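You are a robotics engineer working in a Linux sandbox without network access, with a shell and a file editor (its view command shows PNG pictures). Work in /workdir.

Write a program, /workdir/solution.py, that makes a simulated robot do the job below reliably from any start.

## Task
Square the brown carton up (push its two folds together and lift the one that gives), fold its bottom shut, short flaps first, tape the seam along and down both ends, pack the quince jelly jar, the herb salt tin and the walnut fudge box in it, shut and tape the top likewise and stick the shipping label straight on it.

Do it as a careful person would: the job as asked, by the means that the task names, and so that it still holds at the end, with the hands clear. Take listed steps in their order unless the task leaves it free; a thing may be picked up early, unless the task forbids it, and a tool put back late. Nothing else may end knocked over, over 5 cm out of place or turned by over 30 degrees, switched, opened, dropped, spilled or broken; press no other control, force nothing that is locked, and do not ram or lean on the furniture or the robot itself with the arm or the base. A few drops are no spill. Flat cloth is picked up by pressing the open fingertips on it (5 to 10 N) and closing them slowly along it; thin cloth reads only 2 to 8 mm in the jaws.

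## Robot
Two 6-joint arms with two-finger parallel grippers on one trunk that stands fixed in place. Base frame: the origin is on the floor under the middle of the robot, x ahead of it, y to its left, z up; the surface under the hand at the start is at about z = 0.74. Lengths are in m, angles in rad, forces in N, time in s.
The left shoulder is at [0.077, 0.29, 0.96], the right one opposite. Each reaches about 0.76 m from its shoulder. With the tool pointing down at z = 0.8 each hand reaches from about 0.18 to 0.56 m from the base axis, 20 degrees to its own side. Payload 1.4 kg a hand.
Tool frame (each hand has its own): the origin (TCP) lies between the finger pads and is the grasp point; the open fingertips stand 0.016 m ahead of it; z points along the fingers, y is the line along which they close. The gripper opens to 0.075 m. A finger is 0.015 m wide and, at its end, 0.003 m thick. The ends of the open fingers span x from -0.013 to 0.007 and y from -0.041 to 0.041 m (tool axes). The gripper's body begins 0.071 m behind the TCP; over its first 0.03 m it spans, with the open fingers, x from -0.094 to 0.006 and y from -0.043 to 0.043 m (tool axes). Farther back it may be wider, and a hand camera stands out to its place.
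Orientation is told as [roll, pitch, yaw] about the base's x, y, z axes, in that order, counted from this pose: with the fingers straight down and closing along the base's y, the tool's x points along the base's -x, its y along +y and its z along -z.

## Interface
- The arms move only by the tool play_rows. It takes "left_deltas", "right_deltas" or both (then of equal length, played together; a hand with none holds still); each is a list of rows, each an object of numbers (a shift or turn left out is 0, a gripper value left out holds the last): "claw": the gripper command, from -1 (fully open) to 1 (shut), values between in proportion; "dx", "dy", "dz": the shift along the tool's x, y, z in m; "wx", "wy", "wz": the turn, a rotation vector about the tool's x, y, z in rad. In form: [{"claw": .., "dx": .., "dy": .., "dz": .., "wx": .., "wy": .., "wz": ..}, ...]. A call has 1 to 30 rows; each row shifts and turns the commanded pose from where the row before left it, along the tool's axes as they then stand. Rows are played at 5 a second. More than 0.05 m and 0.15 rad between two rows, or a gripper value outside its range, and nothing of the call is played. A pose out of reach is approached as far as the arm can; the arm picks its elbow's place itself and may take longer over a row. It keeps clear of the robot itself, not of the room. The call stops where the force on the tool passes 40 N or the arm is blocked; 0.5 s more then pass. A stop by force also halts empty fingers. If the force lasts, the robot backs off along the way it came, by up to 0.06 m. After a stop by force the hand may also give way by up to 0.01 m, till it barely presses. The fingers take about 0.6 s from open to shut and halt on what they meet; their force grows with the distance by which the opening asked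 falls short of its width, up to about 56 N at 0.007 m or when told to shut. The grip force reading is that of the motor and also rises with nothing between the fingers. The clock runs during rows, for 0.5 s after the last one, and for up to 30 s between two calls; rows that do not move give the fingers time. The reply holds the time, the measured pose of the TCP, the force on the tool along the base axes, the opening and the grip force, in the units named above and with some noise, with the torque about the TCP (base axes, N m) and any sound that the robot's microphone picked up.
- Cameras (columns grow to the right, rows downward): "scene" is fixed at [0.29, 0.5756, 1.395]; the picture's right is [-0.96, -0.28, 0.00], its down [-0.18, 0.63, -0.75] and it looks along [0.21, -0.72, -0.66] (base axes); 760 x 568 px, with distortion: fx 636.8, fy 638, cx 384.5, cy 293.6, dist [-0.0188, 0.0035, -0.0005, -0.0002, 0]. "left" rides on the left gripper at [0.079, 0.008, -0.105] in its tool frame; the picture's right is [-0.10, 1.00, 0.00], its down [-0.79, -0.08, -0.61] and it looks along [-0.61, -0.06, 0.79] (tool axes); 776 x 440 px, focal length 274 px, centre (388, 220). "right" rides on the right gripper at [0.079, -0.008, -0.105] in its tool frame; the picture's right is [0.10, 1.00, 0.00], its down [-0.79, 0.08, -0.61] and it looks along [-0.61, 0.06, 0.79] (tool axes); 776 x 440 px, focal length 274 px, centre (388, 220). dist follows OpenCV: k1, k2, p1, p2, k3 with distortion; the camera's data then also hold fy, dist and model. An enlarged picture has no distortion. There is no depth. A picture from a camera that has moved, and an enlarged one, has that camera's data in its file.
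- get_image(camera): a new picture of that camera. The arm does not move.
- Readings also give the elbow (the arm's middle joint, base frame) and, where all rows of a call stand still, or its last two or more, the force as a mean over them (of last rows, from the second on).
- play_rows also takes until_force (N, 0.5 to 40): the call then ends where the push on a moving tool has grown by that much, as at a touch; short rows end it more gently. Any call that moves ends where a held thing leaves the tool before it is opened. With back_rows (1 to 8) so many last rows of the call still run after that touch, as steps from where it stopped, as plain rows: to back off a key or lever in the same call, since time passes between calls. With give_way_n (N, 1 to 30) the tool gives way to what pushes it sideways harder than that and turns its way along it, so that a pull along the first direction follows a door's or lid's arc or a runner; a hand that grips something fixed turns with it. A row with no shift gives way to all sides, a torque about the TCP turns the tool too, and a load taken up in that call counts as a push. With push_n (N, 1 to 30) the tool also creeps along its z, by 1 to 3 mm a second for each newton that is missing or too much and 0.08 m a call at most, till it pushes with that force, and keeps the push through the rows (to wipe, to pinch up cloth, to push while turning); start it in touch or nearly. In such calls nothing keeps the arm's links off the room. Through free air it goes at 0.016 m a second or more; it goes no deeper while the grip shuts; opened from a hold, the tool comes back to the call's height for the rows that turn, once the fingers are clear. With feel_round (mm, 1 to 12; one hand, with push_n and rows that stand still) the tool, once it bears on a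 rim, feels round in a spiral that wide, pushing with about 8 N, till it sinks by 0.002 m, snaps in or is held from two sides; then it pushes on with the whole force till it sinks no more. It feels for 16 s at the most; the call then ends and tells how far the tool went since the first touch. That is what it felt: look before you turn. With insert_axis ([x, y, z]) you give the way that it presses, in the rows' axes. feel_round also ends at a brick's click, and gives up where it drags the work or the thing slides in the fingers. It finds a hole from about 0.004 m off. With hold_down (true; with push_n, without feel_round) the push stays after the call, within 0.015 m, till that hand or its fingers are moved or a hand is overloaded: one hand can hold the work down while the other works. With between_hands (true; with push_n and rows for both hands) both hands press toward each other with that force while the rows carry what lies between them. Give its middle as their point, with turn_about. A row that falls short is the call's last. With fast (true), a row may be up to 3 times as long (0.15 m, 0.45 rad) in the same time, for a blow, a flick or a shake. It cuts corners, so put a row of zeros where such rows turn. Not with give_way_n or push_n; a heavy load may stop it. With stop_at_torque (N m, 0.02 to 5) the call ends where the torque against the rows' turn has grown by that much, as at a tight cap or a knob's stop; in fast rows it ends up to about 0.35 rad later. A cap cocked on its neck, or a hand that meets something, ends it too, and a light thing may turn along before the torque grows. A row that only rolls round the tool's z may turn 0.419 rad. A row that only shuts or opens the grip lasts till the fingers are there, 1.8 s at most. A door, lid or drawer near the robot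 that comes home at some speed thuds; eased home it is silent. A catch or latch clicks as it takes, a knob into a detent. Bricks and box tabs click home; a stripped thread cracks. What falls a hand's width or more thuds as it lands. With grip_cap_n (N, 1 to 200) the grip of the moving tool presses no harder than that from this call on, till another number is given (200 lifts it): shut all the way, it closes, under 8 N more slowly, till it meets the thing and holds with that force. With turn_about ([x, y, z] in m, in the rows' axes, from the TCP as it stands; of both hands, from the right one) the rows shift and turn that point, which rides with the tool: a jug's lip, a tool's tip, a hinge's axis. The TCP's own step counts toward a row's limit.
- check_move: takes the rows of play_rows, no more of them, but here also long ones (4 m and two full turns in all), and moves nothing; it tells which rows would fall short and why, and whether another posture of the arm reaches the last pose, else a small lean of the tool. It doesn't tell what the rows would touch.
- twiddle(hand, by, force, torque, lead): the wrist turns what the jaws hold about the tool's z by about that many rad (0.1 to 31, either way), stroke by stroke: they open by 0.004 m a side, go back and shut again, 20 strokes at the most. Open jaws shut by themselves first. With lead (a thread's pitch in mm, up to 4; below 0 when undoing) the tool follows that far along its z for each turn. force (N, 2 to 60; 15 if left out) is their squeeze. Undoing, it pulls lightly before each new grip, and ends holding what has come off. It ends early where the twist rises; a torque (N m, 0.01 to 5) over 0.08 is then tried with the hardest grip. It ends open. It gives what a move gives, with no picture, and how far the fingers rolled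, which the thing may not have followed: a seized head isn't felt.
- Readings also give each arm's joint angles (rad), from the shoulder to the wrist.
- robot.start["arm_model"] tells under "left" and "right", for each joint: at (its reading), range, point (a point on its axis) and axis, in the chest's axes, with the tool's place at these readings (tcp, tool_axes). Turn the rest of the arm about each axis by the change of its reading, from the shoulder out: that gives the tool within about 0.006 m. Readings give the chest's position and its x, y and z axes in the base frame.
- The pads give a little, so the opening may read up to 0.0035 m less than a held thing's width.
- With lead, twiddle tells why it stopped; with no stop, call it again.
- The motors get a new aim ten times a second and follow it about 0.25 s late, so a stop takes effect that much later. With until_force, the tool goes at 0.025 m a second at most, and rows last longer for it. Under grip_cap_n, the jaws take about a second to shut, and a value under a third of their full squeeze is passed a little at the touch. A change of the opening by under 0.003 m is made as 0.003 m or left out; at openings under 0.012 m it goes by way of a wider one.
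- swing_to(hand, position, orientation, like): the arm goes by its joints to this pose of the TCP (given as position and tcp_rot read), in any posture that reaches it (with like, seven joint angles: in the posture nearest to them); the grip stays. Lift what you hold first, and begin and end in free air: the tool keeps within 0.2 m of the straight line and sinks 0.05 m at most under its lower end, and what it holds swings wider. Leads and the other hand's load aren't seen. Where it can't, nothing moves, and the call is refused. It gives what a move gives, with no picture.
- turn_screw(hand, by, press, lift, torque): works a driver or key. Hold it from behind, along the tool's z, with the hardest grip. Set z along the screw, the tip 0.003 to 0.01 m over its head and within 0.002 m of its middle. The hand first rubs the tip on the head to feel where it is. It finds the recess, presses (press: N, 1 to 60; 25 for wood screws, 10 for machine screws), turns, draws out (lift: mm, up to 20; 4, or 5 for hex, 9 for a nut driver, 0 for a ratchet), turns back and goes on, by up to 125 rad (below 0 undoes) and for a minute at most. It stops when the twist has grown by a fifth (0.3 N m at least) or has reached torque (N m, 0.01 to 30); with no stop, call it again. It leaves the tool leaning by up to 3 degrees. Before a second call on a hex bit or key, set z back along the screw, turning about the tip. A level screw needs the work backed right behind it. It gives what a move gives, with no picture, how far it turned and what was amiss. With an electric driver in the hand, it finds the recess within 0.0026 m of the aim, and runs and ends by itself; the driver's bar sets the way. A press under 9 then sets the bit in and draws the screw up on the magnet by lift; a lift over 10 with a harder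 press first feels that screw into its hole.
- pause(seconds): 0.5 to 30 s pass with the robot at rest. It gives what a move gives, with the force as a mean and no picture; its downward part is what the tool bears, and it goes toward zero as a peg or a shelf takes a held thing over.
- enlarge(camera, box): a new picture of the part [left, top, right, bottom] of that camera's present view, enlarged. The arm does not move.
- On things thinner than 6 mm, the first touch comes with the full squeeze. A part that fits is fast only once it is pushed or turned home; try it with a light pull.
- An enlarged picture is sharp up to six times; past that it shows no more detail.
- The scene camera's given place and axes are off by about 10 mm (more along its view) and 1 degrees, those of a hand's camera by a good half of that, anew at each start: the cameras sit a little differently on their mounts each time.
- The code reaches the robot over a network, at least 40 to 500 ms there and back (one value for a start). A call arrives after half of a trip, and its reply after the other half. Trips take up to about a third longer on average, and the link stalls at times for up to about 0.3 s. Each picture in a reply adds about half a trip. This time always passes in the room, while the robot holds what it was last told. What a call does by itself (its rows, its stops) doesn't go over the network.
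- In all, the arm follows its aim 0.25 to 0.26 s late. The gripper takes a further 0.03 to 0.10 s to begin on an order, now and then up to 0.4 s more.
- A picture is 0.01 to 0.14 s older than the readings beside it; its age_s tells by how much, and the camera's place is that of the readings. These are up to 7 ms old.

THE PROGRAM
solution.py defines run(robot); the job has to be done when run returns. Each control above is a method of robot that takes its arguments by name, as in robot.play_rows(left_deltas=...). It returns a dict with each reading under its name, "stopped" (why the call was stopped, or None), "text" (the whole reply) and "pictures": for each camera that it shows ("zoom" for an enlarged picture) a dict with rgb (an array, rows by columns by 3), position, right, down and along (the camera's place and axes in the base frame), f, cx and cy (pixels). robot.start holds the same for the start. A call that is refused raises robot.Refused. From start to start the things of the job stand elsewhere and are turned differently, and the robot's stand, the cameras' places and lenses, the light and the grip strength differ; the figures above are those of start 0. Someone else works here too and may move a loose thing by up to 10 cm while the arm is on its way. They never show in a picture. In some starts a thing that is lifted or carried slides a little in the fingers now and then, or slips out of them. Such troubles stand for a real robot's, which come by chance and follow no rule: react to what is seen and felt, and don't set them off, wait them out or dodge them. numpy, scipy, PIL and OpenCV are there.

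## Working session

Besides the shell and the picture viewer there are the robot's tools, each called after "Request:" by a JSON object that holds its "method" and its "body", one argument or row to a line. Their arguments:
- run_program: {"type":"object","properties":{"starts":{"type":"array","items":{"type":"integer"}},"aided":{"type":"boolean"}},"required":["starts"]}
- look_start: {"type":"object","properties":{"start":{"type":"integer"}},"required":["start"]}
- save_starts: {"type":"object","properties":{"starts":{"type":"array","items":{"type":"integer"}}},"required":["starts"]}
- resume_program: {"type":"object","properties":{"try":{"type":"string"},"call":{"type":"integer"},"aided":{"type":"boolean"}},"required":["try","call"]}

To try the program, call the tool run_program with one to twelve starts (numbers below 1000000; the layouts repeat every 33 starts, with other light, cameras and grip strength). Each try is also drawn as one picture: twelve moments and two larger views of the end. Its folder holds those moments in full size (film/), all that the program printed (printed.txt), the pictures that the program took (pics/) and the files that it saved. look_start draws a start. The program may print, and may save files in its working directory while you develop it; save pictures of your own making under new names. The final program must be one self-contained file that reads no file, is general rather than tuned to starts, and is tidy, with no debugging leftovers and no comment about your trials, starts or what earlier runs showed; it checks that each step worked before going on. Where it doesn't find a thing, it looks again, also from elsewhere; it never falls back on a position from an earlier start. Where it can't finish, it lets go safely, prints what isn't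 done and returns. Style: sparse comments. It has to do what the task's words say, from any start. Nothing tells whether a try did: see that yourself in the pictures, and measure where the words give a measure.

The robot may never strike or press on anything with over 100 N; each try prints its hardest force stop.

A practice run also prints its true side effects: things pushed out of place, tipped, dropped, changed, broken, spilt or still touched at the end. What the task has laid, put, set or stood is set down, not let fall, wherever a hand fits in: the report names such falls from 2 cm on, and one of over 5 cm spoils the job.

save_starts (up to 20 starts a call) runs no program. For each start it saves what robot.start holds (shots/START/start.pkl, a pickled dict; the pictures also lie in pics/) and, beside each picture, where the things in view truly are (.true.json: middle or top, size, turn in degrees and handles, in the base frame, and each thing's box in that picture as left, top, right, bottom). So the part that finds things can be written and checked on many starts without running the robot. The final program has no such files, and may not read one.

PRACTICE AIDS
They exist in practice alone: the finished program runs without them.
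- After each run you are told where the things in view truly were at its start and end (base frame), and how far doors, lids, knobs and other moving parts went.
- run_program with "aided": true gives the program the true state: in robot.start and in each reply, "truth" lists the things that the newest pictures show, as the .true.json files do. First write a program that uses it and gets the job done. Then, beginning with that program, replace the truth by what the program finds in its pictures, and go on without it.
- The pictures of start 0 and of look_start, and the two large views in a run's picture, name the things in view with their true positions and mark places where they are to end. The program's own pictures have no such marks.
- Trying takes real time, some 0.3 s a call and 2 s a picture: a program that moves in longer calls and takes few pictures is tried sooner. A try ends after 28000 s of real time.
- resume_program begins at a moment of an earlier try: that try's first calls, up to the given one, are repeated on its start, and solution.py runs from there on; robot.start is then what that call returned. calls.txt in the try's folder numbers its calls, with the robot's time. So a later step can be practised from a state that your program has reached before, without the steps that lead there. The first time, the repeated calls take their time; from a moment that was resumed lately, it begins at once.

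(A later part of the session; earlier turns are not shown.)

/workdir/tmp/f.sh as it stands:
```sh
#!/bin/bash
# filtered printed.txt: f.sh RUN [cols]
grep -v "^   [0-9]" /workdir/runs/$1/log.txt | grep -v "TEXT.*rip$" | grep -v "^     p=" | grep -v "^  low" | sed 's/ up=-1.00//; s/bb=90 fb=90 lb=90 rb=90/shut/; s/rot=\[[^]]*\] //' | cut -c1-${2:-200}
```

```bash
cd /workdir; cat src/m_job.py src/h_carton.py | head -c 29000
```

```text
# ---------------------------------------------------------------- the job

VISITS = (('right', [.3, .8, -.8]), ('left', [.3, -.8, -.7]), ('right', [.6, .2, -1]))


class Job(Rig):
    """The arms, and what is known of the things on the table."""

    def __init__(self, robot):
        super().__init__(robot)
        self.places, self.carton, self.outcomes, self.views = {}, None, (), []
        self.table = self.width = self.home = self.label = None

    def survey(self):
        views, angles, scenes = look_around(self)
        flat = calibrate(self, views, angles)
        self.believe(Carton(planar(*flat), FLAT))
        parts = flat_carton(flat)
        for name, middle in (('gun', (.42, -.48)), *((name, (.47, .1)) for name in (*GOODS, 'label'))):
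            x = find(views[::2], name, middle, 0.28)[0]
            x = fit(views, appearance(name), x, (.01, .01, .1), (.005, .003))[0]
            self.note(name, planar(*x))
            parts += appearance(name)(x)
        self.scene_fix = align_scene(scenes, parts, self.carton.middle())
        self.table, self.width, self.things['others'] = map_table(views, self.things, self.carton.middle()[:2])

    def on_table(self, P):
        """How far the points lie inside the table's edges."""
        x, y, _ = np.moveaxis(apply(inv(self.table), P), -1, 0)
        return np.minimum(x, np.minimum(y, self.width - y))

    def room(self, P, without=()):
        """How far the points lie from all things."""
        return np.min([distance(solid, P) for name, solid in self.solids(None, without).items() if name != 'table'], 0)

    def believe(self, carton):
        self.carton, self.things['carton'] = carton, carton.solids()

    def note(self, name, T):
        if name == 'label':
            T = T @ pose(rz(np.pi * (T[0, 0] < 0)))
            self.things['sheet'] = {'': box(T, [-.06, -.042, .055], [.06, .042, .088])}
        self.places[name], self.things[name] = T, solids_of(name, T)

    def glance(self, around):
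        """Views of the points from the scene camera, and from each hand that happens to have them in sight."""
        views = [self.view('scene', around)]
        for hand, arm in self.arms.items():
            Y = apply(inv(arm.now() @ arm.mount @ arm.lens), around)
            if (np.abs(Y[:, :2]) < Y[:, 2:] * [1.3, .75]).all(1).mean() > 0.3:
                views.append(self.view(hand))
        return views

    def visit(self, hand, target, direction, distance):
        """A view of the target from a free hand, which then goes back; none if it cannot get there."""
        back = self[hand].aim
        if self[hand].push.any() or len(self[hand].load):
            return []
        try:
            self.travel(**{hand: view_pose(self, hand, target, direction, distance)})
        except Failed:
            return []
        view = self.view(hand)
        self.travel(**{hand: back})
        return [view]

    def see(self, name, hand, closely=False):
        """Finds a loose thing again, first where it was, then all round and from other sides."""
        T = self.places[name]
        x, middle = np.r_[T[:2, 3], heading(T[:3, 0])], T[:3, 3] + EZ * 0.04
        views = self.visit(hand, middle, [.4, 0, -1], 0.22) if closely else [self.view(hand)]
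        found, share = fit(views, appearance(name), x, (.02, .02, .2 if SYMMETRY[name] else 1e-6))[:2]
        for radius, side in ((.12, None), (.15, 0), (.25, .5), (.25, -.5)):
            if share > 0.5:
                break
            views += [self.view('scene', middle + shell([-radius] * 3, [radius] * 3, 1))] if side is None else \
                self.visit(hand, middle, [.4, side, -1], 0.36)
            found, share = find(views, name, x[:2], radius)
        need(share > 0.35, f'the {name} is not to be seen')
        self.note(name, planar(*found[:2], x[2] + (wrap(found[2] - x[2], SYMMETRY[name]) if SYMMETRY[name] else 0)))
        return self.places[name]

    def see_carton(self, *guesses):
        """Finds the carton in one of the guessed states; looks from other sides as long as it is in doubt."""
        P, middle = guesses[0].points(), guesses[0].middle()
        self.views = views = self.glance(middle + (P - middle) * 1.7)
        for hand, direction in (*VISITS, (None, None)):
            fits = [fit_carton(views, c, 0) for c in guesses]
            if len(fits) > 1 or fits[0][1] < 0.58:
                fits += [fit_carton(views, c, 0.13) for c in guesses]
            carton, share, error = max(fits, key=lambda found: found[1])
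            self.debug_fit(views, guesses, 0, carton, share, error)
            if share > 0.42:
                self.believe(carton)
            if not hand or (share > 0.53 and error < 0.0035):
                break
            views += self.visit(hand, carton.middle() if share > 0.42 else middle, direction, 0.36)
        need(share > 0.42, 'the carton is not to be seen as it should stand')
        return carton

    def expect(self, *outcomes):
        """Notes how the carton may come out of what the hands are about to do."""
        self.outcomes = outcomes

    def review(self):
        """Looks how the carton has come out."""
        self.believe(self.outcomes[0])
        self.see_carton(*self.outcomes)

    def confirm(self, within=0.008):
        """Makes sure that the carton is still where the hands were sent."""
        before = self.carton.frame
        need((np.array(gap(self.see_carton(self.carton).frame, before)) < [within, 0.08]).all(), 'the carton has moved')
        return self.carton


def let_be(rig):
    """Sets down what is held, lets go of the carton and draws the hands back."""
    rig.things['carton'] = {(k, name): solid for k, c in enumerate([rig.carton, *rig.outcomes])
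                            for name, solid in c.solids().items()}
    for hand, arm in rig.arms.items():
        if arm.lost_load():
            name, H = arm.held
            G = arm.now() @ inv(H)
            rig.note(name, planar(*G[:2, 3], heading(G[:3, 0])))
            arm.carry()
    for hand in sorted(HANDS, key=lambda hand: rig[hand].held is not None):
        arm = rig[hand]
        with suppress(Failed):
            rig.press(**{hand: 0 * EZ})
            if not arm.held:
                let_go(rig, hand, min(OPEN, arm.width + 0.025 * (arm.jaws < 0.001 < arm.width)))
            rig.move(**{hand: raised(arm.aim, .05) if arm.held else raised(arm.aim, .01) @ shift(-EZ * .05)}, step=.02)
        with suppress(Failed):
            if arm.held:
                put_down(rig, hand, rig.places[arm.held[0]])
            rig.travel(**{hand: REST[hand]})


def persist(rig, action, done=None, tries=3):
    """Repeats an action till its aim is seen to be reached, or it runs through; a hitch means a fresh start."""
    reason = 'it does not come out as it should'
    for _ in range(tries):
        if done and done(rig.carton):
            return
        try:
            rig.expect()
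            action(rig)
            if not done:
                return
        except Failed as hitch:
            reason = str(hitch)
            rig.debug('HITCH ' + reason)
            let_be(rig)
            rig.see_carton(rig.carton, *rig.outcomes)
    need(done and done(rig.carton), reason)


def lay_flat_open(rig):
    flat = flat_goal(rig)
    sliding = sum(gap(flat, rig.carton.frame)) > 0.001
    make_room(rig, flat, sliding)
    if sliding:
        slide_flat(rig, flat)
    open_up(rig)


def square(rig):
    def on_end(c):
        return abs(c.frame[2, 1]) > 0.7

    def next_step(rig):
        c = rig.carton
        if on_end(c) and at_spot(c, SPOT[False], 0.045, 30):
            square_up(rig)
        elif on_end(c):
            shift_carton(rig, SPOT[False])
        elif c.angle > rad(33):
            stand_up(rig)
            rig.mark('stood')
        else:
            lay_flat_open(rig)
            rig.mark('half')

    persist(rig, next_step, lambda c: on_end(c) and rad(85) < c.angle < rad(99), 12)


def straighten(rig, spot, *leeway):
    """Brings the carton to a spot, or as near to it as it will go."""
    with suppress(Failed):
        persist(rig, lambda rig: shift_carton(rig, spot), lambda c: at_spot(c, spot, *leeway))


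def shut(rig):
    def bent(*flaps):
        return lambda c: min(c.flaps.get(flap, 0) for flap in flaps) > rad(30 if len(flaps) == 1 else 60)

    def fold(rig):
        straighten(rig, *([SPOT[True]] if upright else [SQUARED, 0.022, 9]))
        fold_short_flaps(rig)

    upright = rig.carton.upright()
    persist(rig, fold, bent(*SHORTS), 4)
    rig.mark('short%d' % upright)
    straighten(rig, SPOT[upright])
    persist(rig, bend_front_flap, bent(FRONT))
    persist(rig, bend_back_flap, bent(BACK))


def seal(rig):
    try:
        persist(rig, tape)
    except Failed:
        if not (min(rig.carton.flaps.get(flap, 0) for flap in (FRONT, BACK)) > rad(85) and taped(rig)):
            raise


def pack(rig):
    straighten(rig, SPOT[True])
    for name in STOWAGE:
        persist(rig, lambda rig: stow(rig, name), lambda c: name not in rig.places, 4)


def label(rig):
    persist(rig, stick_label)
    check_label(rig)


def finish(rig):
    persist(rig, return_gun, lambda c: (np.array(gap(rig.places['gun'], rig.home)) < [0.03, 0.3]).all())
    rig.travel(**REST)


STEPS = [('look round', lambda rig: rig.survey()),
         ('lay the tape gun ready', lambda rig: persist(rig, stage_gun)),
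         ('square the carton up', square),
         ('fold the bottom shut', shut),
         ('tape the bottom', seal),
         ('turn the carton over', lambda rig: persist(rig, turn_over, lambda c: turned_over(rig), 5)),
         ('pack the goods', pack),
         ('fold the top shut', shut),
         ('tape the top', seal),
         ('stick the label on', label),
         ('put the tape gun back', finish)]


def run(robot):
    rig = Job(robot)
    for k, (_, step) in enumerate(STEPS):
        try:
            step(rig)
        except Exception as trouble:
            left = [name for name, _ in STEPS[k:]]
            with suppress(Exception):
                let_be(rig)
                finish(rig)
                left.pop()
            print(f'Stopped, since {trouble}. Not done: {", ".join(left) or "nothing"}.')
            return
    print('The carton is packed, taped and labelled.')
# ---------------------------------------------------------------- squaring up and moving the carton

SPOT = {False: (0.439, -0.176, rad(135)), True: (0.485, -0.203, rad(133))}
SQUARED, TURNED = (0.42, -0.156, rad(124)), (0.425, -0.18, rad(112))
PAD = np.array([.003, -OPEN / 2, .011])
EDGE = EY * (CREASE['front'] + FLAP)
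SPLAY = rad(-18)
MOVABLE = ('carton', 'gun', *GOODS)


def beyond_tips(width):
    points = hand_points(width)
    return points[points[:, 2] < -0.012]


def touch_options(point, R, *turns):
    options, cost = variants(R, *turns)
    return pose(options, -options @ point), cost


def on_fold(angle, out=0.0, up=0.0):
    """Where a pad lies on the right wall, next to the fold that gives, in the carton's frame."""
    lean = rad(np.interp(angle, [50, 100], [40, 22]))
    W = Carton(np.eye(4), rad(angle)).wall('right')[0]
    point = apply(W, [np.interp(angle, [15, 50], [.1415, .1285]), -.072, -CARD]) + [out, 0, up]
    return pose(axes([-np.sin(lean), 0, -np.cos(lean)], -EY), point)


def on_strip(y, z):
    return shift([.022, y, z])


def plan_opening(rig, C):
    """How the left hand pins the lower flap and the right one lifts the fold, and the merit of that."""
    solids = rig.solids(without=MOVABLE)
    pins, cost = touch_options(TIP, axes([.4, .62, -1], -EX), (EX, 7), ([0, .85, .53], 30), (EZ, 12))
    strip, push = C @ on_strip(-.117, .004), C[:3, :3] @ [0, 2, -8]
    k, merit = rig['left'].best_of(pins, [(strip, solids, push), (C @ on_strip(-.145, .03), solids)], beyond_tips(0), cost)
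    if merit < 0.1:
        return None, None, merit
    solids.update(rig['left'].solids(strip @ pins[k], 0, push))
    pads, cost = touch_options(PAD, np.eye(3), (EY, 55), (EZ, 14), (EX, 7))
    stages = [(C @ on_fold(*p), solids) for p in ((2, .01, .035), (2, .014), (18,), (50,), (48, .02, .04), (103,))]
    j, other = rig['right'].best_of(pads, stages, beyond_tips(OPEN), cost)
    return pins[k], pads[j], min(merit, other)


def plan_slide(rig, C, D):
    """The two hands' poses against the flat carton's folds, in its frame, and their merit."""
    holds, merit = {}, 1
    for hand, x, ways in (('left', -.111, [axes([.35, 0, -1], -EX)]),
                          ('right', .256, [axes(-EZ, EX), axes([.5, 0, -1], -EY)])):
        options, cost = touch_options(TIP, ways, (EY, 15), (EX, 45), (EZ, 20))
        stages = [(T @ shift([x + SIDE[hand] * .008, 0, up]), rig.solids(without=MOVABLE, flat=Carton(T, FLAT).solids()))
                  for T, up in ((C, .04), (C, 0), (D, 0))]
        k, own = rig[hand].best_of(options, stages, beyond_tips(0), cost, 0.015)
        holds[hand], merit = shift([x, 0, .002]) @ options[k], min(merit, own)
    return holds, merit


def flat_goal(rig):
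    """The nearest place for the flat carton at which it can be opened and stood up."""
    C = rig.carton.frame
    x, y, turn = grid(np.arange(-2, 5) * .025, np.arange(-4, 2) * .03, rad([-30, -20, -10, 0, 10, 20]))
    costs = np.hypot(np.hypot(x, y), turn * 0.25) * 3
    rim = shell([-.11, -.127, .005], [.255, .127, .005], .03)
    best = (-9, None)
    for k in np.argsort(costs):
        D = shift([x[k], y[k], 0]) @ C @ shift(EX * .07) @ pose(rz(turn[k])) @ shift(-EX * .07)
        worth = 0.6 if costs[k] else 1
        if best[0] >= min(worth - costs[k], 0.35):
            break
        if costs[k] and (rig.on_table(apply(D, [[.022, -.14, 0], [.26, -.072, 0]])).min() < 0.005 or
                         rig.room(apply(D, rim), MOVABLE).min() < 0.02):
            continue
        merit = plan_opening(rig, D)[2]
        if merit > max(0.1, best[0] + costs[k]):
            merit = min(merit, plan_standing(rig, Carton(D, rad(45)))[0], plan_slide(rig, C, D)[1] if costs[k] else 1)
        if merit > 0.1:
            best = max(best, (min(merit, worth) - costs[k], D), key=lambda pair: pair[0])
    need(best[1] is not None, 'the flat carton lies out of reach')
    return best[1]


def slide_flat(rig, D):
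    C = rig.carton.frame
    holds, merit = plan_slide(rig, C, D)
    need(merit > 0.1, 'the flat carton cannot be slid')

    def both(T, out=0.0, up=0.0):
        return {hand: T @ shift([SIDE[hand] * out, 0, up]) @ holds[hand] for hand in HANDS}

    def squeeze(T, force, down):
        return {hand: T[:3, :3] @ [-SIDE[hand] * force, 0, -down] for hand in HANDS}

    rig.travel(**both(C, .01, .04), jaws=dict.fromkeys(HANDS, 0))
    C = rig.confirm(0.015).frame
    rig.settle(*HANDS)
    rig.expect(*(Carton(D, angle) for angle in sorted({FLAT, rig.carton.angle})))
    rig.move(**both(C, .01), step=.015, pushes=squeeze(C, 0, 1.5))
    rig.move(**both(C), step=.005, pushes=squeeze(C, 3.5, 1.5))
    rig.move(**both(D), step=.01, turn=.03, pushes=squeeze(D, 3.5, 1.5))
    rig.move(**both(D, .01), step=.01, pushes=squeeze(D, 0, 0))
    rig.move(**both(D, .01, .05))
    rig.review()


def pin_flap(rig, c, pin):
    """Sets the left fingertips on the strip of the lower flap that the upper one leaves bare."""
    C, ajar = c.frame, c.angle > rad(5)
    y, miss = -.121 if ajar else -.124, 0.0
    for _ in range(6):
        rig.move(left=C @ on_strip(y - .008, .02) @ pin, pushes={'left': 0 * EZ}, step=.015)
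        rig.move(left=[C @ on_strip(y - .001, .011) @ pin, C @ on_strip(y, .004) @ pin], step=.005)
        rig.press(left=C[:3, :3] @ [0, 1, -3])
        if not ajar:
            miss = short_of_flap(rig.view('left'), C, apply(rig['left'].now(), FINGER_ENDS.mean(0))) - 0.0034
        rig.debug(f'pin {y:.4f} {miss:.4f}')
        if abs(miss) < 0.002:
            break
        y += np.clip(miss * (1 if miss > 0 else 0.7), -.01, .01)
    need(abs(miss) < 0.002, 'the lower flap cannot be pinned')
    rig.press(left=C[:3, :3] @ [0, 3, -8])


def open_up(rig):
    """Pins the lower flap, pushes the right fold toward the left one and lifts it till the walls give."""
    c, first = rig.carton, np.degrees(rig.carton.angle)
    pin, pad, merit = plan_opening(rig, c.frame)
    need(merit > 0.1, 'the flat carton lies out of reach')
    rig['right'].point = PAD
    rig.travel(left=c.frame @ on_strip(-.145, .035) @ pin, right=c.frame @ on_fold(first, .01, .035) @ pad,
               jaws={'left': 0, 'right': OPEN})
    C = rig.confirm(0.015).frame
    pin_flap(rig, rig.carton, pin)
    rig.expect(*(Carton(C, angle) for angle in (rad(45), FLAT, rad(10), rad(25))))
    rig.move(right=C @ on_fold(first, .016, .015) @ pad, step=.01)
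    rig.settle('right')
    rig.move(right=C @ on_fold(first, .014) @ pad, step=.01, pushes={'right': -EZ * 2.5 * (first < 5)})
    rig.move(right=C @ on_fold(first, .002) @ pad, step=.005, pushes={'right': C[:3, :3] @ [-3.5, -.4, -2]})
    rig.debug('touch')
    rig.move(right=[C @ on_fold(t) @ pad for t in np.linspace(1, 18, 12) + first], step=.008, turn=.1,
             pushes={'right': C[:3, :3] @ [-4, -.4, 1]})
    rig.debug('20')
    rig.move(right=[C @ on_fold(t) @ pad for t in np.linspace(first + 20, 103, 48)], step=.02, turn=.1,
             pushes={'right': C[:3, :3] @ [-1.5, -.4, 0]})
    rig.debug('opened')
    rig.move(right=[C @ on_fold(*p) @ pad for p in (*((t, .004) for t in np.linspace(95, 48, 7)), (48, .02, .05))],
             step=.025, pushes={'right': 0 * EZ})
    rig.debug('eased')
    rig.press(left=0 * EZ)
    rig.move(left=C @ on_strip(-.155, .04) @ pin)
    rig.debug('unpinned')
    rig['right'].point = TIP
    rig.believe(rig.outcomes[0])
    rig.travel(left=REST['left'])
    rig.review()


def slanted(slant, side):
    """The tool's axes with the jaws astride a flap, coming in over its free edge at a slant."""
    z = np.c_[np.sin(rad(slant)), -np.cos(rad(slant)), 0 * slant]
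    y = side[:, None] * EZ
    return np.stack([np.cross(y, z), y, z], -1)


def pinches(slants, places, depth):
    """Ways to take a flap by its faces, in the flap's frame, with the slant and the place of each."""
    slant, place, side = grid(slants, places, (-1, 1))
    tips = np.c_[place, 0 * place + FLAP - depth, 0 * place]
    return pose(slanted(slant, side), tips) @ shift(-TIP), slant, place


def pinched(rig, *hands):
    need(min(rig[hand].width for hand in hands) > 0.0008, 'a flap is not between the fingers')


def tilted(E, degrees):
    """The carton's frame when it is tilted about the far edge of its lowest flap, which lies at E."""
    return E @ pose(rx(-rad(degrees))) @ shift(-EDGE)


def astride(F, degrees, aside):
    """A flap's frame, tipped outward about its free edge and shifted to its outer side."""
    return F @ shift(EY * FLAP) @ pose(rx(-rad(degrees))) @ shift([0, -FLAP, -aside])


def rising(c, lift, askew):
    """The states of the half-open carton on its way from lying to standing at the work spot."""
    goal = standing(*np.add(SPOT[False], [0, 0, rad(askew)]), c.angle)
    first, last = c.frame @ shift(EDGE), goal.frame @ shift(EDGE) @ pose(rx(np.pi / 2))
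    way = [(0, 34, 0, .5), (.05, 38, .6, 1), (.25, 45, 1, 1), (.5, 52, 1, 1), (.75, 62, 1, 1), (1, 72, .5, 1),
           (1, 78, 0, .5), (1, 90, 0, .1)]
    return [c.but(tilted(raised(between(first, last, t), up * lift), tilt), flaps={BACK: SPLAY * hanging})
            for t, tilt, up, hanging in way]


def before_flap(c, pitch):
    return shift(EZ * .015 - c.frame[:3, 1] * .035) @ astride(c.flap(*BACK), pitch, .022)


def plan_standing(rig, c, askews=(0,)):
    """The merit of the right hand's best hold on the upper long flap, that hold, its pitch, and the carton's way."""
    holds, slant, place = pinches(range(-56, 57, 8), (-.06, -.03, 0, .03, .06), 0.035)
    around, best = rig.solids(without=MOVABLE), (-9, None, None, None)
    for askew, lift, pitch in zip(*grid(askews, (.03, .06, .09), (40, 52))):
        way, extra = rising(c, lift, askew), lift + 0.005 * (pitch + askew) - 0.23
        stages = [(T, {**around, **s.solids([BACK])})
                  for T, s in ((before_flap(c, pitch), c), *((s.flap(*BACK), s) for s in way))]
        k, merit = rig['right'].best_of(holds, stages, hand_points(.02), abs(place) * 2 + abs(slant) * .002)
        merit = min(merit, rig.room(np.vstack([s.points() for s in way]), MOVABLE).min() / 0.025)
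        best = max(best, (merit - extra, holds[k], pitch, way), key=lambda plan: plan[0])
        if merit > 0.7:
            break
    return best


def stand_up(rig):
    """The right hand takes the half-open carton by its upper long flap and stands it bottom up."""
    c = rig.carton
    merit, H, pitch, way = plan_standing(rig, c, (0, 20, 40))
    need(merit > -0.1, 'the right hand finds no way to stand the carton up')
    A = astride(c.flap(*BACK), pitch, .022) @ H
    rig.travel(right=before_flap(c, pitch) @ H, jaws={'right': OPEN})
    rig.confirm()
    rig.expect(way[-1], c)
    rig.move(right=A, step=.015)
    skews = np.linspace(pitch, 0, 7)
    widths = 0.035 * np.sin(rad(skews)) + 0.004
    path = [astride(c.but(tilted(c.frame @ shift(EDGE), .7 * (pitch - skew))).flap(*BACK, -rad(.3 * (pitch - skew))),
                    skew, (width - 0.004) / 2) @ H for skew, width in zip(skews, widths)]
    rig.play({'right': [between(A, path[0], .5), path[0], path[0], *path, path[-1], path[-1]]},
             {'right': [widths[0] + .004] * 3 + [*widths[1:-1], 0]})
    pinched(rig, 'right')
    poses = [s.flap(*BACK) @ H for s in way]
    for part in (poses[1:6], poses[6:]):
        rig.move(right=part, step=.022)
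    rig.settle('right', tries=1)
    rig.debug('stood')
    rig.grip('right', [.01, .03, .05], 5)
    rig.debug('let go')
    rig.move(right=raised(poses[-1], 0.012) @ shift(-EZ * 0.06))
    rig.review()


def square_up(rig, most=152):
    """Both hands take a long flap and push the two sharp folds together, past square, so that it stays square."""
    c, flaps = rig.carton, {'right': BACK, 'left': FRONT}
    holds, slant, place = pinches(range(-48, 49, 8), (-.06, -.03, 0, .03, .06), 0.035)

    def sheared(angle, up=0.006):
        s = standing(*SQUARED, rad(angle))
        return s.but(raised(s.frame, up), flaps=dict.fromkeys(flaps.values(), SPLAY))

    states = [c.but(raised(c.frame, 0.006), flaps=dict.fromkeys(flaps.values(), SPLAY)), sheared(95), sheared(most)]
    H = {}
    for hand, flap in flaps.items():
        stages = [(s.flap(*flap) @ shift(EY * out), {**rig.solids(carton=s.solids([flap])),
                                                     **(rig['right'].solids(s.flap(*BACK) @ H['right'], .02) if H else {})})
                  for s, out in ((states[0], .04), *((s, 0) for s in states))]
        H[hand] = holds[rig[hand].select('square the carton', holds, stages, hand_points(.02),
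                                         abs(place) * 2 + abs(slant) * .002)]

    def both(states):
        return {hand: [s.flap(*flap) @ H[hand] for s in states] for hand, flap in flaps.items()}

    A = {hand: astride(c.flap(*flap), np.degrees(c.flaps.get(flap, 0) - SPLAY), 0) @ H[hand] for hand, flap in flaps.items()}
    rig.travel(**{hand: T @ shift(-EZ * .055) for hand, T in A.items()}, jaws=dict.fromkeys(HANDS, .06))
    rig.confirm(0.012)
    rig.expect(standing(*SQUARED, rad(88)).folded(-6, -6))
    rig.move(**A, step=.02)
    rig.together(both([states[0].but(c.frame)]), jaws=dict.fromkeys(HANDS, 0))
    rig.press(2, left=0 * EZ)
    pinched(rig, *HANDS)
    rig.together(both([states[0], *map(sheared, np.linspace(np.degrees(c.angle) + 10, most, 11))]), .02)
    rig.call('pause', seconds=4)
    rig.debug('sheared')
    rig.together(both([*map(sheared, np.linspace(most, 88, 6)), sheared(88, 0)]), .02)
    rig.play({hand: [rig[hand].aim] * 3 for hand in HANDS}, dict.fromkeys(HANDS, .05))
    rig.move(**{hand: raised(rig[hand].aim, .012) @ shift(-EZ * .075) for hand in HANDS})
    rig.review()


def turn_over(rig):
    """Two fingertips lift the carton by its ends and roll it toward its heavy, shut side."""
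    c, lid = rig.carton, rig.carton.lid()
    first = lid[2, 2] > 0.5
    pivot = apply(lid, [0, 0, -.079])
    start, end = planar(*pivot[:2], heading(lid[:3, 0]), pivot[2]), planar(*TURNED, .821)
    top = .9 if first else .865
    way = [(0, pivot[2], 0, 0), (.15, (pivot[2] + top) / 2 + .005, 10, 10), (.5, top, 36, 36), (1, top - .01, 65, 65),
           (1, end[2, 3], 65, 90)]
    frames = [between(start, end, t) for t, *_ in way]
    frames = [raised(P, z - P[2, 3]) for P, (_, z, *_) in zip(frames, way)]
    H = {}
    for hand in HANDS:
        inward = EX * SIDE[hand]
        F = shift(-inward * (LONG / 2 + CARD))
        stages = [(start @ shift(-inward * .02) @ F, rig.solids())]
        for P, (*_, turn, roll) in zip(frames, way):
            T = P @ pose(rx(rad(turn))) @ F
            body = c.but(P @ pose(rx(rad(roll))) @ inv(start) @ c.frame).solids()
            stages.append((T, rig.solids(carton=body), P[:3, :3] @ inward * 7))
        H[hand] = F @ rig[hand].choose('turn the carton over', stages,
                                       lambda R: 0.3 * np.abs(np.arccos(R[..., 2] @ inward) - rad(55)))

    def both(P, turn, out=0.0):
        return {hand: P @ pose(rx(rad(turn)), -EX * SIDE[hand] * out) @ H[hand] for hand in HANDS}

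    def squeeze(P, force, up=0.0):
        return {hand: P[:3, 0] * SIDE[hand] * force + EZ * up for hand in HANDS}

    rig.travel(**both(start, 0, .02), jaws=dict.fromkeys(HANDS, 0))
    rig.confirm()
    on_side, shut = (c.but(end @ pose(rx(rad(roll))) @ inv(start) @ c.frame) for roll in (90 * first, 0))
    rig.expect(standing(*TURNED, upright=True), on_side.resting(), shut.resting())
    rig.move(**both(start, 0, .004), step=.01)
    rig.settle(*HANDS)
    rig.move(**both(start, 0), step=.005, pushes=squeeze(start, 7))
    for P, (*_, turn, roll) in zip(frames[1:], way[1:]):
        rig.together(both(P, turn), .015, .09, pushes=squeeze(P, 7, .6 * (roll < 90)))
        rig.debug(f'turn {roll}')
    rig.press(**squeeze(end, 0))
    rig.move(**both(end, 65, .03), step=.012)
    rig.things['carton'] = {**rig.outcomes[0].solids(), 'side': box(end, [-.11, -.11, -.1], [.11, .11, .075])}
    rig.travel(**REST)
    rig.review()


def turned_over(rig):
    """Whether the carton stands upright. Its outline is the same either way up, so the tape has to tell."""
    c = rig.carton
    if abs(c.frame[2, 1]) > 0.7:
        place = (*c.middle()[:2], heading(c.frame[:3, 0]), c.angle)
        bottom_up = standing(*place).folded(90, 90, 90)
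        cover = tape_cover(rig.views, bottom_up.lid(), np.arange(-.08, .081, .01))
        if np.isfinite(cover) and c.upright() == (cover > 0.5):
            rig.believe(bottom_up if cover > 0.5 else standing(*place, True))
    return rig.carton.upright()


def at_spot(c, spot, within=0.014, degrees=4.5):
    x, y, yaw = spot
    return np.linalg.norm(c.middle()[:2] - [x, y]) < within and abs(wrap(heading(c.frame[:3, 0]) - yaw)) < rad(degrees)


def shift_carton(rig, spot):
    """A hand slides the open carton to a spot by an upright flap."""
    c, plans = rig.carton, []
    goal = c.but(standing(*spot, c.angle, c.upright()).frame)
    holds, slant, place = pinches(range(-48, 49, 8), (-.04, -.02, 0, .02, .04), .03)
    cost = abs(slant) * .003 + abs(place) * 3
    for hand, flap in (('right', BACK), ('right', FRONT), ('left', FRONT), ('left', BACK)):
        stages = [(raised(s.flap(*flap), up), rig.solids(carton=s.solids([flap]))) for s in (c, goal) for up in (0, .045)]
        k, merit = rig[hand].best_of(holds, stages, hand_points(.04), cost)
        plans.append((min(merit, 0.4), hand, c.flap(*flap) @ holds[k], goal.flap(*flap) @ holds[k]))
    merit, hand, A, B = max(plans, key=lambda plan: plan[0])
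    need(merit > 0.1, 'no hand finds a way to slide the carton')
    rig.travel(**{other_of(hand): REST[other_of(hand)]})
    rig.travel(**{hand: raised(A, 0.045)}, jaws={hand: 0.05})
    rig.confirm(0.012)
    rig.expect(goal)
    rig.move(**{hand: A}, step=0.02)
    rig.settle(hand)
    rig.grip(hand, [.03, .015, .005, 0], 5)
    pinched(rig, hand)
    rig.move(**{hand: [raised(between(A, B, t), 0.003) for t in (.2, .8)] + [B]}, step=0.015, turn=0.07)
    rig.settle(hand)
    rig.grip(hand, 0.04, 4)
    rig.move(**{hand: raised(B, 0.045)})
    rig.review()
```

```bash
cd /workdir
bash tmp/f.sh 085_start36 190 | sed -n '/MARK s2/,$p' | head -50
```

```text
(no output)
```

View /workdir/runs/085_start36/film.png

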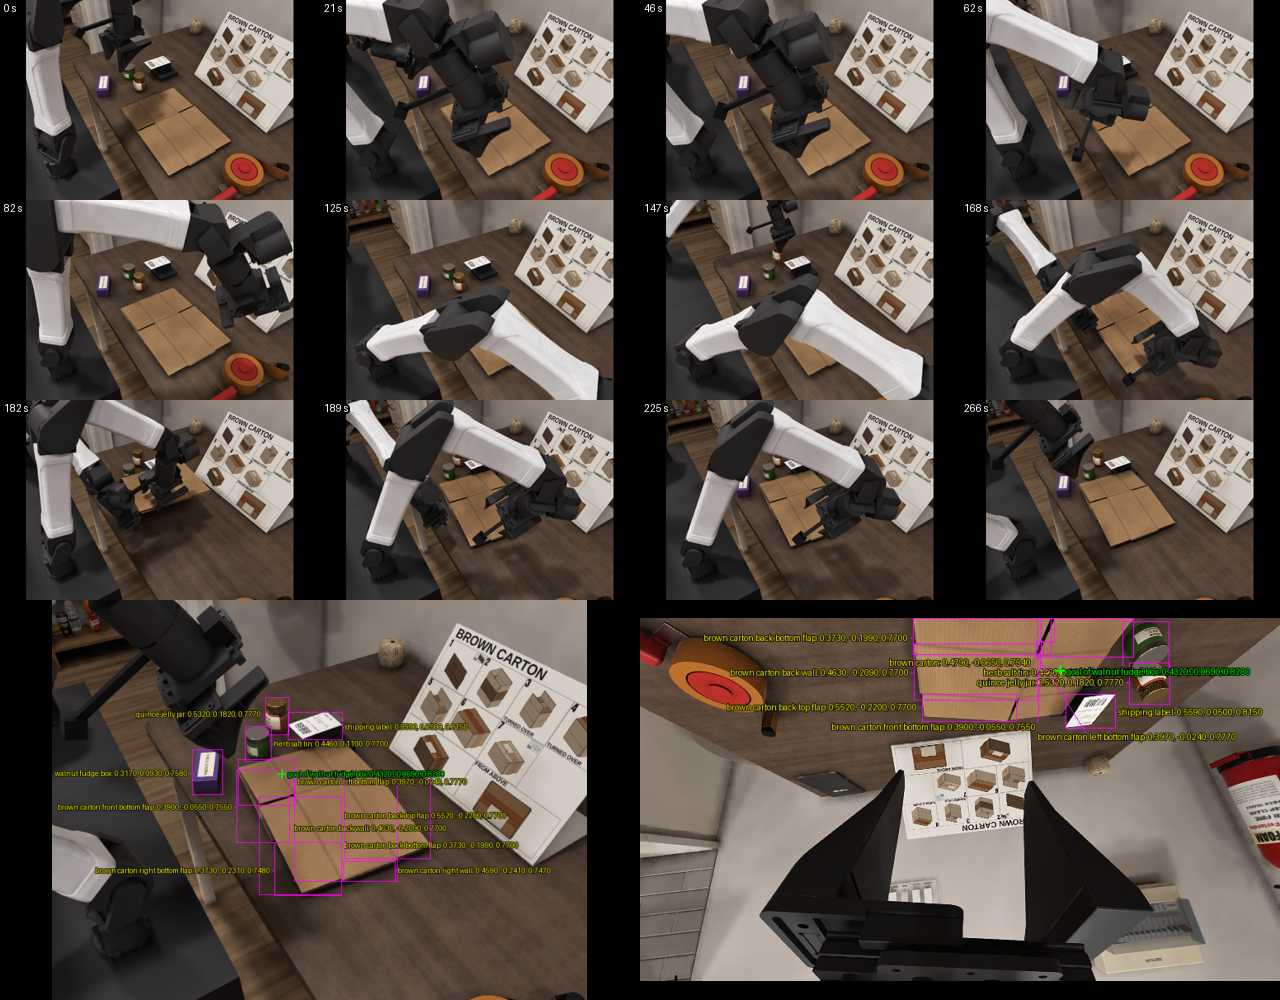

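```bash
cd /workdir; bash tmp/f.sh 085_start36 210 | tail -42 | head -32
```

```text
  cal 0.41 0.24 [ 0.1  2.  -1.1 -0.9  1.7  0.3] [  0   2   3  -9 -14] [ 0.1  0.8  0.6 -1.7 -1.5 -6. ] [  0  -2   4  -7 -23] flat [ 443 -168] -90.0 off [-2 -1] 0.4
  found box [ 0 -1] jar [ 1 -1] tin [0 0] gun [1 1] label [ 1 -2] table [ 265 -873] 1.0 1.27 3
MARK s0 call 45
[47 117s] pick_up gun at [ 469 -541] moved [ 4 -2] err [ 4.5 -0.4] 0.8 tilt 0 1
[56 132s] put_down gun at [ 383 -660] moved [3 0] err [4.4 1.1] 0.8 tilt 0 1
MARK s1 call 56
[58 137s] pick_up jar at [443  10] moved [-1  1] err [0.2 0.2] 0.0 tilt 0 1
[67 156s] put_down jar at [526 183] moved [-4  3] err [-1.7  1.3] -0.0 tilt 0 1
[71 160s] open_up? [ 444 -240  746] yaw=-90 up=0.00 wall=2.0  | err=[-0.5  1.3 -0.2] wall+0.0  slr:0.92/1.2 
[76 167s] (pin -0.1240 -0.0004) [ 444 -240  746] yaw=-90 up=0.00 wall=2.0  l:[  24 -126    5] e=[ 3 -1  1] r:[255 -74  40] e=[-1 -2  0]
[81 175s] (touch) [ 445 -240  746] yaw=-90 up=0.00 wall=2.0  l:[  25 -125    6] e=[4 0 2] r:[251 -72   8] e=[4 1 4]
[83 178s] (20) [ 446 -234  767] yaw=-89 up=-0.00 wall=18.4  l:[  25 -125    6] e=[3 1 2] r:[243 -72  45] e=[ 5  4 -2]
[85 182s] (opened) [ 466 -112  822] yaw=-98 up=0.02 wall=42.5  l:[ 132 -122  -28] e=[-16  14  -1] r:[214 -71  93] e=[11  2 -2]
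[87 185s] (eased) [ 469 -138  762] yaw=-96 up=0.00 wall=11.4  l:[ 126 -129    5] e=[-15  14  -3] r:[308 -71 173] e=[ 1 -1  0]
[90 189s] (unpinned) [ 469 -138  762] yaw=-96 up=0.00 wall=11.4  l:[ 138 -172   45] e=[-2  2  1] r:[308 -71 173] e=[ 1 -1  1]
[103 221s] HITCH the carton is not to be seen as it should stand
[104 221s] (HITCH the carton is not to be seen as it should stand) [ 469 -138  762] yaw=-96 up=-0.00 wall=11.4  l:[-342 -283  324] e=[-1 -2  1] r:[273 -79 188] e=[ 0 -1  0]
FAILED 2 the carton is not to be seen as it should stand
```

```bash
cd /workdir; bash tmp/f.sh 085_start43 210 | tail -38 | head -30
```

```text
  cal 0.42 0.27 [ 0.1  1.3 -0.5  4.3  1.1  1.9] [ -2   1   2  -3 -29] [-0.   0.6  0.9 -1.8 -1.6  4.1] [  2  -1   4  -5 -23] flat [ 389 -141] -98.0 off [-1  0] 0.4
  found box [ 0 -1] jar [ 1 -2] tin [ 1 -1] gun [-1  0] label [ 0 -2] table [ 199 -813] 0.0 1.2599999999999998 2
MARK s0 call 45
[47 120s] pick_up gun at [ 384 -467] moved [ 5 -2] err [ 3.9 -1.3] 1.0 tilt 0 1
[57 136s] put_down gun at [ 376 -660] moved [-4  0] err [ 4.4 -0. ] 0.5 tilt 0 1
MARK s1 call 57
[59 142s] pick_up jar at [409  40] moved [0 0] err [ 1.6 -1.3] 0.0 tilt 0 1
[69 158s] put_down jar at [324 204] moved [-6  4] err [ 2.8 -0.4] -0.0 tilt 0 1
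[73 162s] slide_flat? [ 379 -213  746] yaw=-97 up=0.00 wall=2.0  | err=[-0.  -1.5 -0.2] wall+0.0  slr:0.89/0.9 
[83 175s] slide_flat [ 406 -210  746] yaw=-106 up=-0.00 wall=2.0  | err=[-0.6 -1.1 -0.2] wall+0.0  slr:0.85/1.0 
[87 180s] open_up? [ 406 -210  746] yaw=-106 up=0.00 wall=2.0  | err=[-0.5 -0.9 -0.3] wall+0.0  slr:0.88/1.2 
[92 186s] (pin -0.1240 0.0024) [ 407 -211  746] yaw=-106 up=0.00 wall=2.0  l:[  25 -125    5] e=[3 1 1] r:[257 -77  41] e=[ 0 -3  1]
[97 192s] (pin -0.1216 -0.0026) [ 408 -212  746] yaw=-106 up=0.00 wall=2.0  l:[  25 -124   11] e=[4 0 8] r:[256 -79  41] e=[ 0 -3  1]
[102 198s] (pin -0.1235 0.0026) [ 408 -212  746] yaw=-106 up=0.00 wall=2.0  l:[  24 -125    5] e=[3 1 1] r:[256 -80  40] e=[ 0 -4  0]
[107 204s] (pin -0.1209 -0.0011) [ 411 -215  746] yaw=-105 up=0.00 wall=2.0  l:[  22 -125   11] e=[4 1 7] r:[253 -85  40] e=[ 0 -4  1]
[113 212s] (touch) [ 411 -215  746] yaw=-105 up=0.00 wall=2.0  l:[  22 -125   11] e=[3 3 7] r:[252 -79  10] e=[7 3 5]
[115 215s] (20) [ 406 -198  819] yaw=-103 up=0.56 wall=2.0  l:[  23 -125    9] e=[-4 13  0] r:[252 -76  13] e=[  7   6 -12]
[117 219s] (opened) [ 467 -104  755] yaw=-99 up=0.01 wall=2.1  l:[ 103 -137   -2] e=[-19  21  -3] r:[ 169 -116  129] e=[-7  0 -1]
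[119 222s] (eased) [ 467 -104  755] yaw=-99 up=0.01 wall=2.1  l:[ 104 -137   -2] e=[-19  21  -3] r:[ 308 -135  157] e=[ 1 -2 -1]
[122 225s] (unpinned) [ 467 -104  755] yaw=-99 up=0.01 wall=2.1  l:[ 112 -189   35] e=[-3  3 -2] r:[ 309 -135  158] e=[ 1 -3  0]
[126 230s] open_up [ 467 -104  755] yaw=-99 up=0.01 wall=2.1  | err=[  1.8  -0.5 -11.9] wall-2.6 rb-8 fb-7 slr:0.55/1.9 BAD
MARK half call 126
[126 230s] HITCH the flat carton lies out of reach
[127 230s] (HITCH the flat carton lies out of reach) [ 467 -104  755] yaw=-99 up=0.01 wall=2.1  l:[-279 -287  345] e=[ 0 -1  0] r:[ 273 -136  171] e=[ 1 -2 -1]
  SHORT 133 move let_be right hand out of reach, approached as far as the arm can
  TEXT 133 right hand out of reach, approached as far as the arm can: row 6 (row 6: joint 4 at its end (1 is at the shoulder); short by 0.004 m and 0.0 rad)
FAILED 2 the carton is not to be seen as it should stand
```

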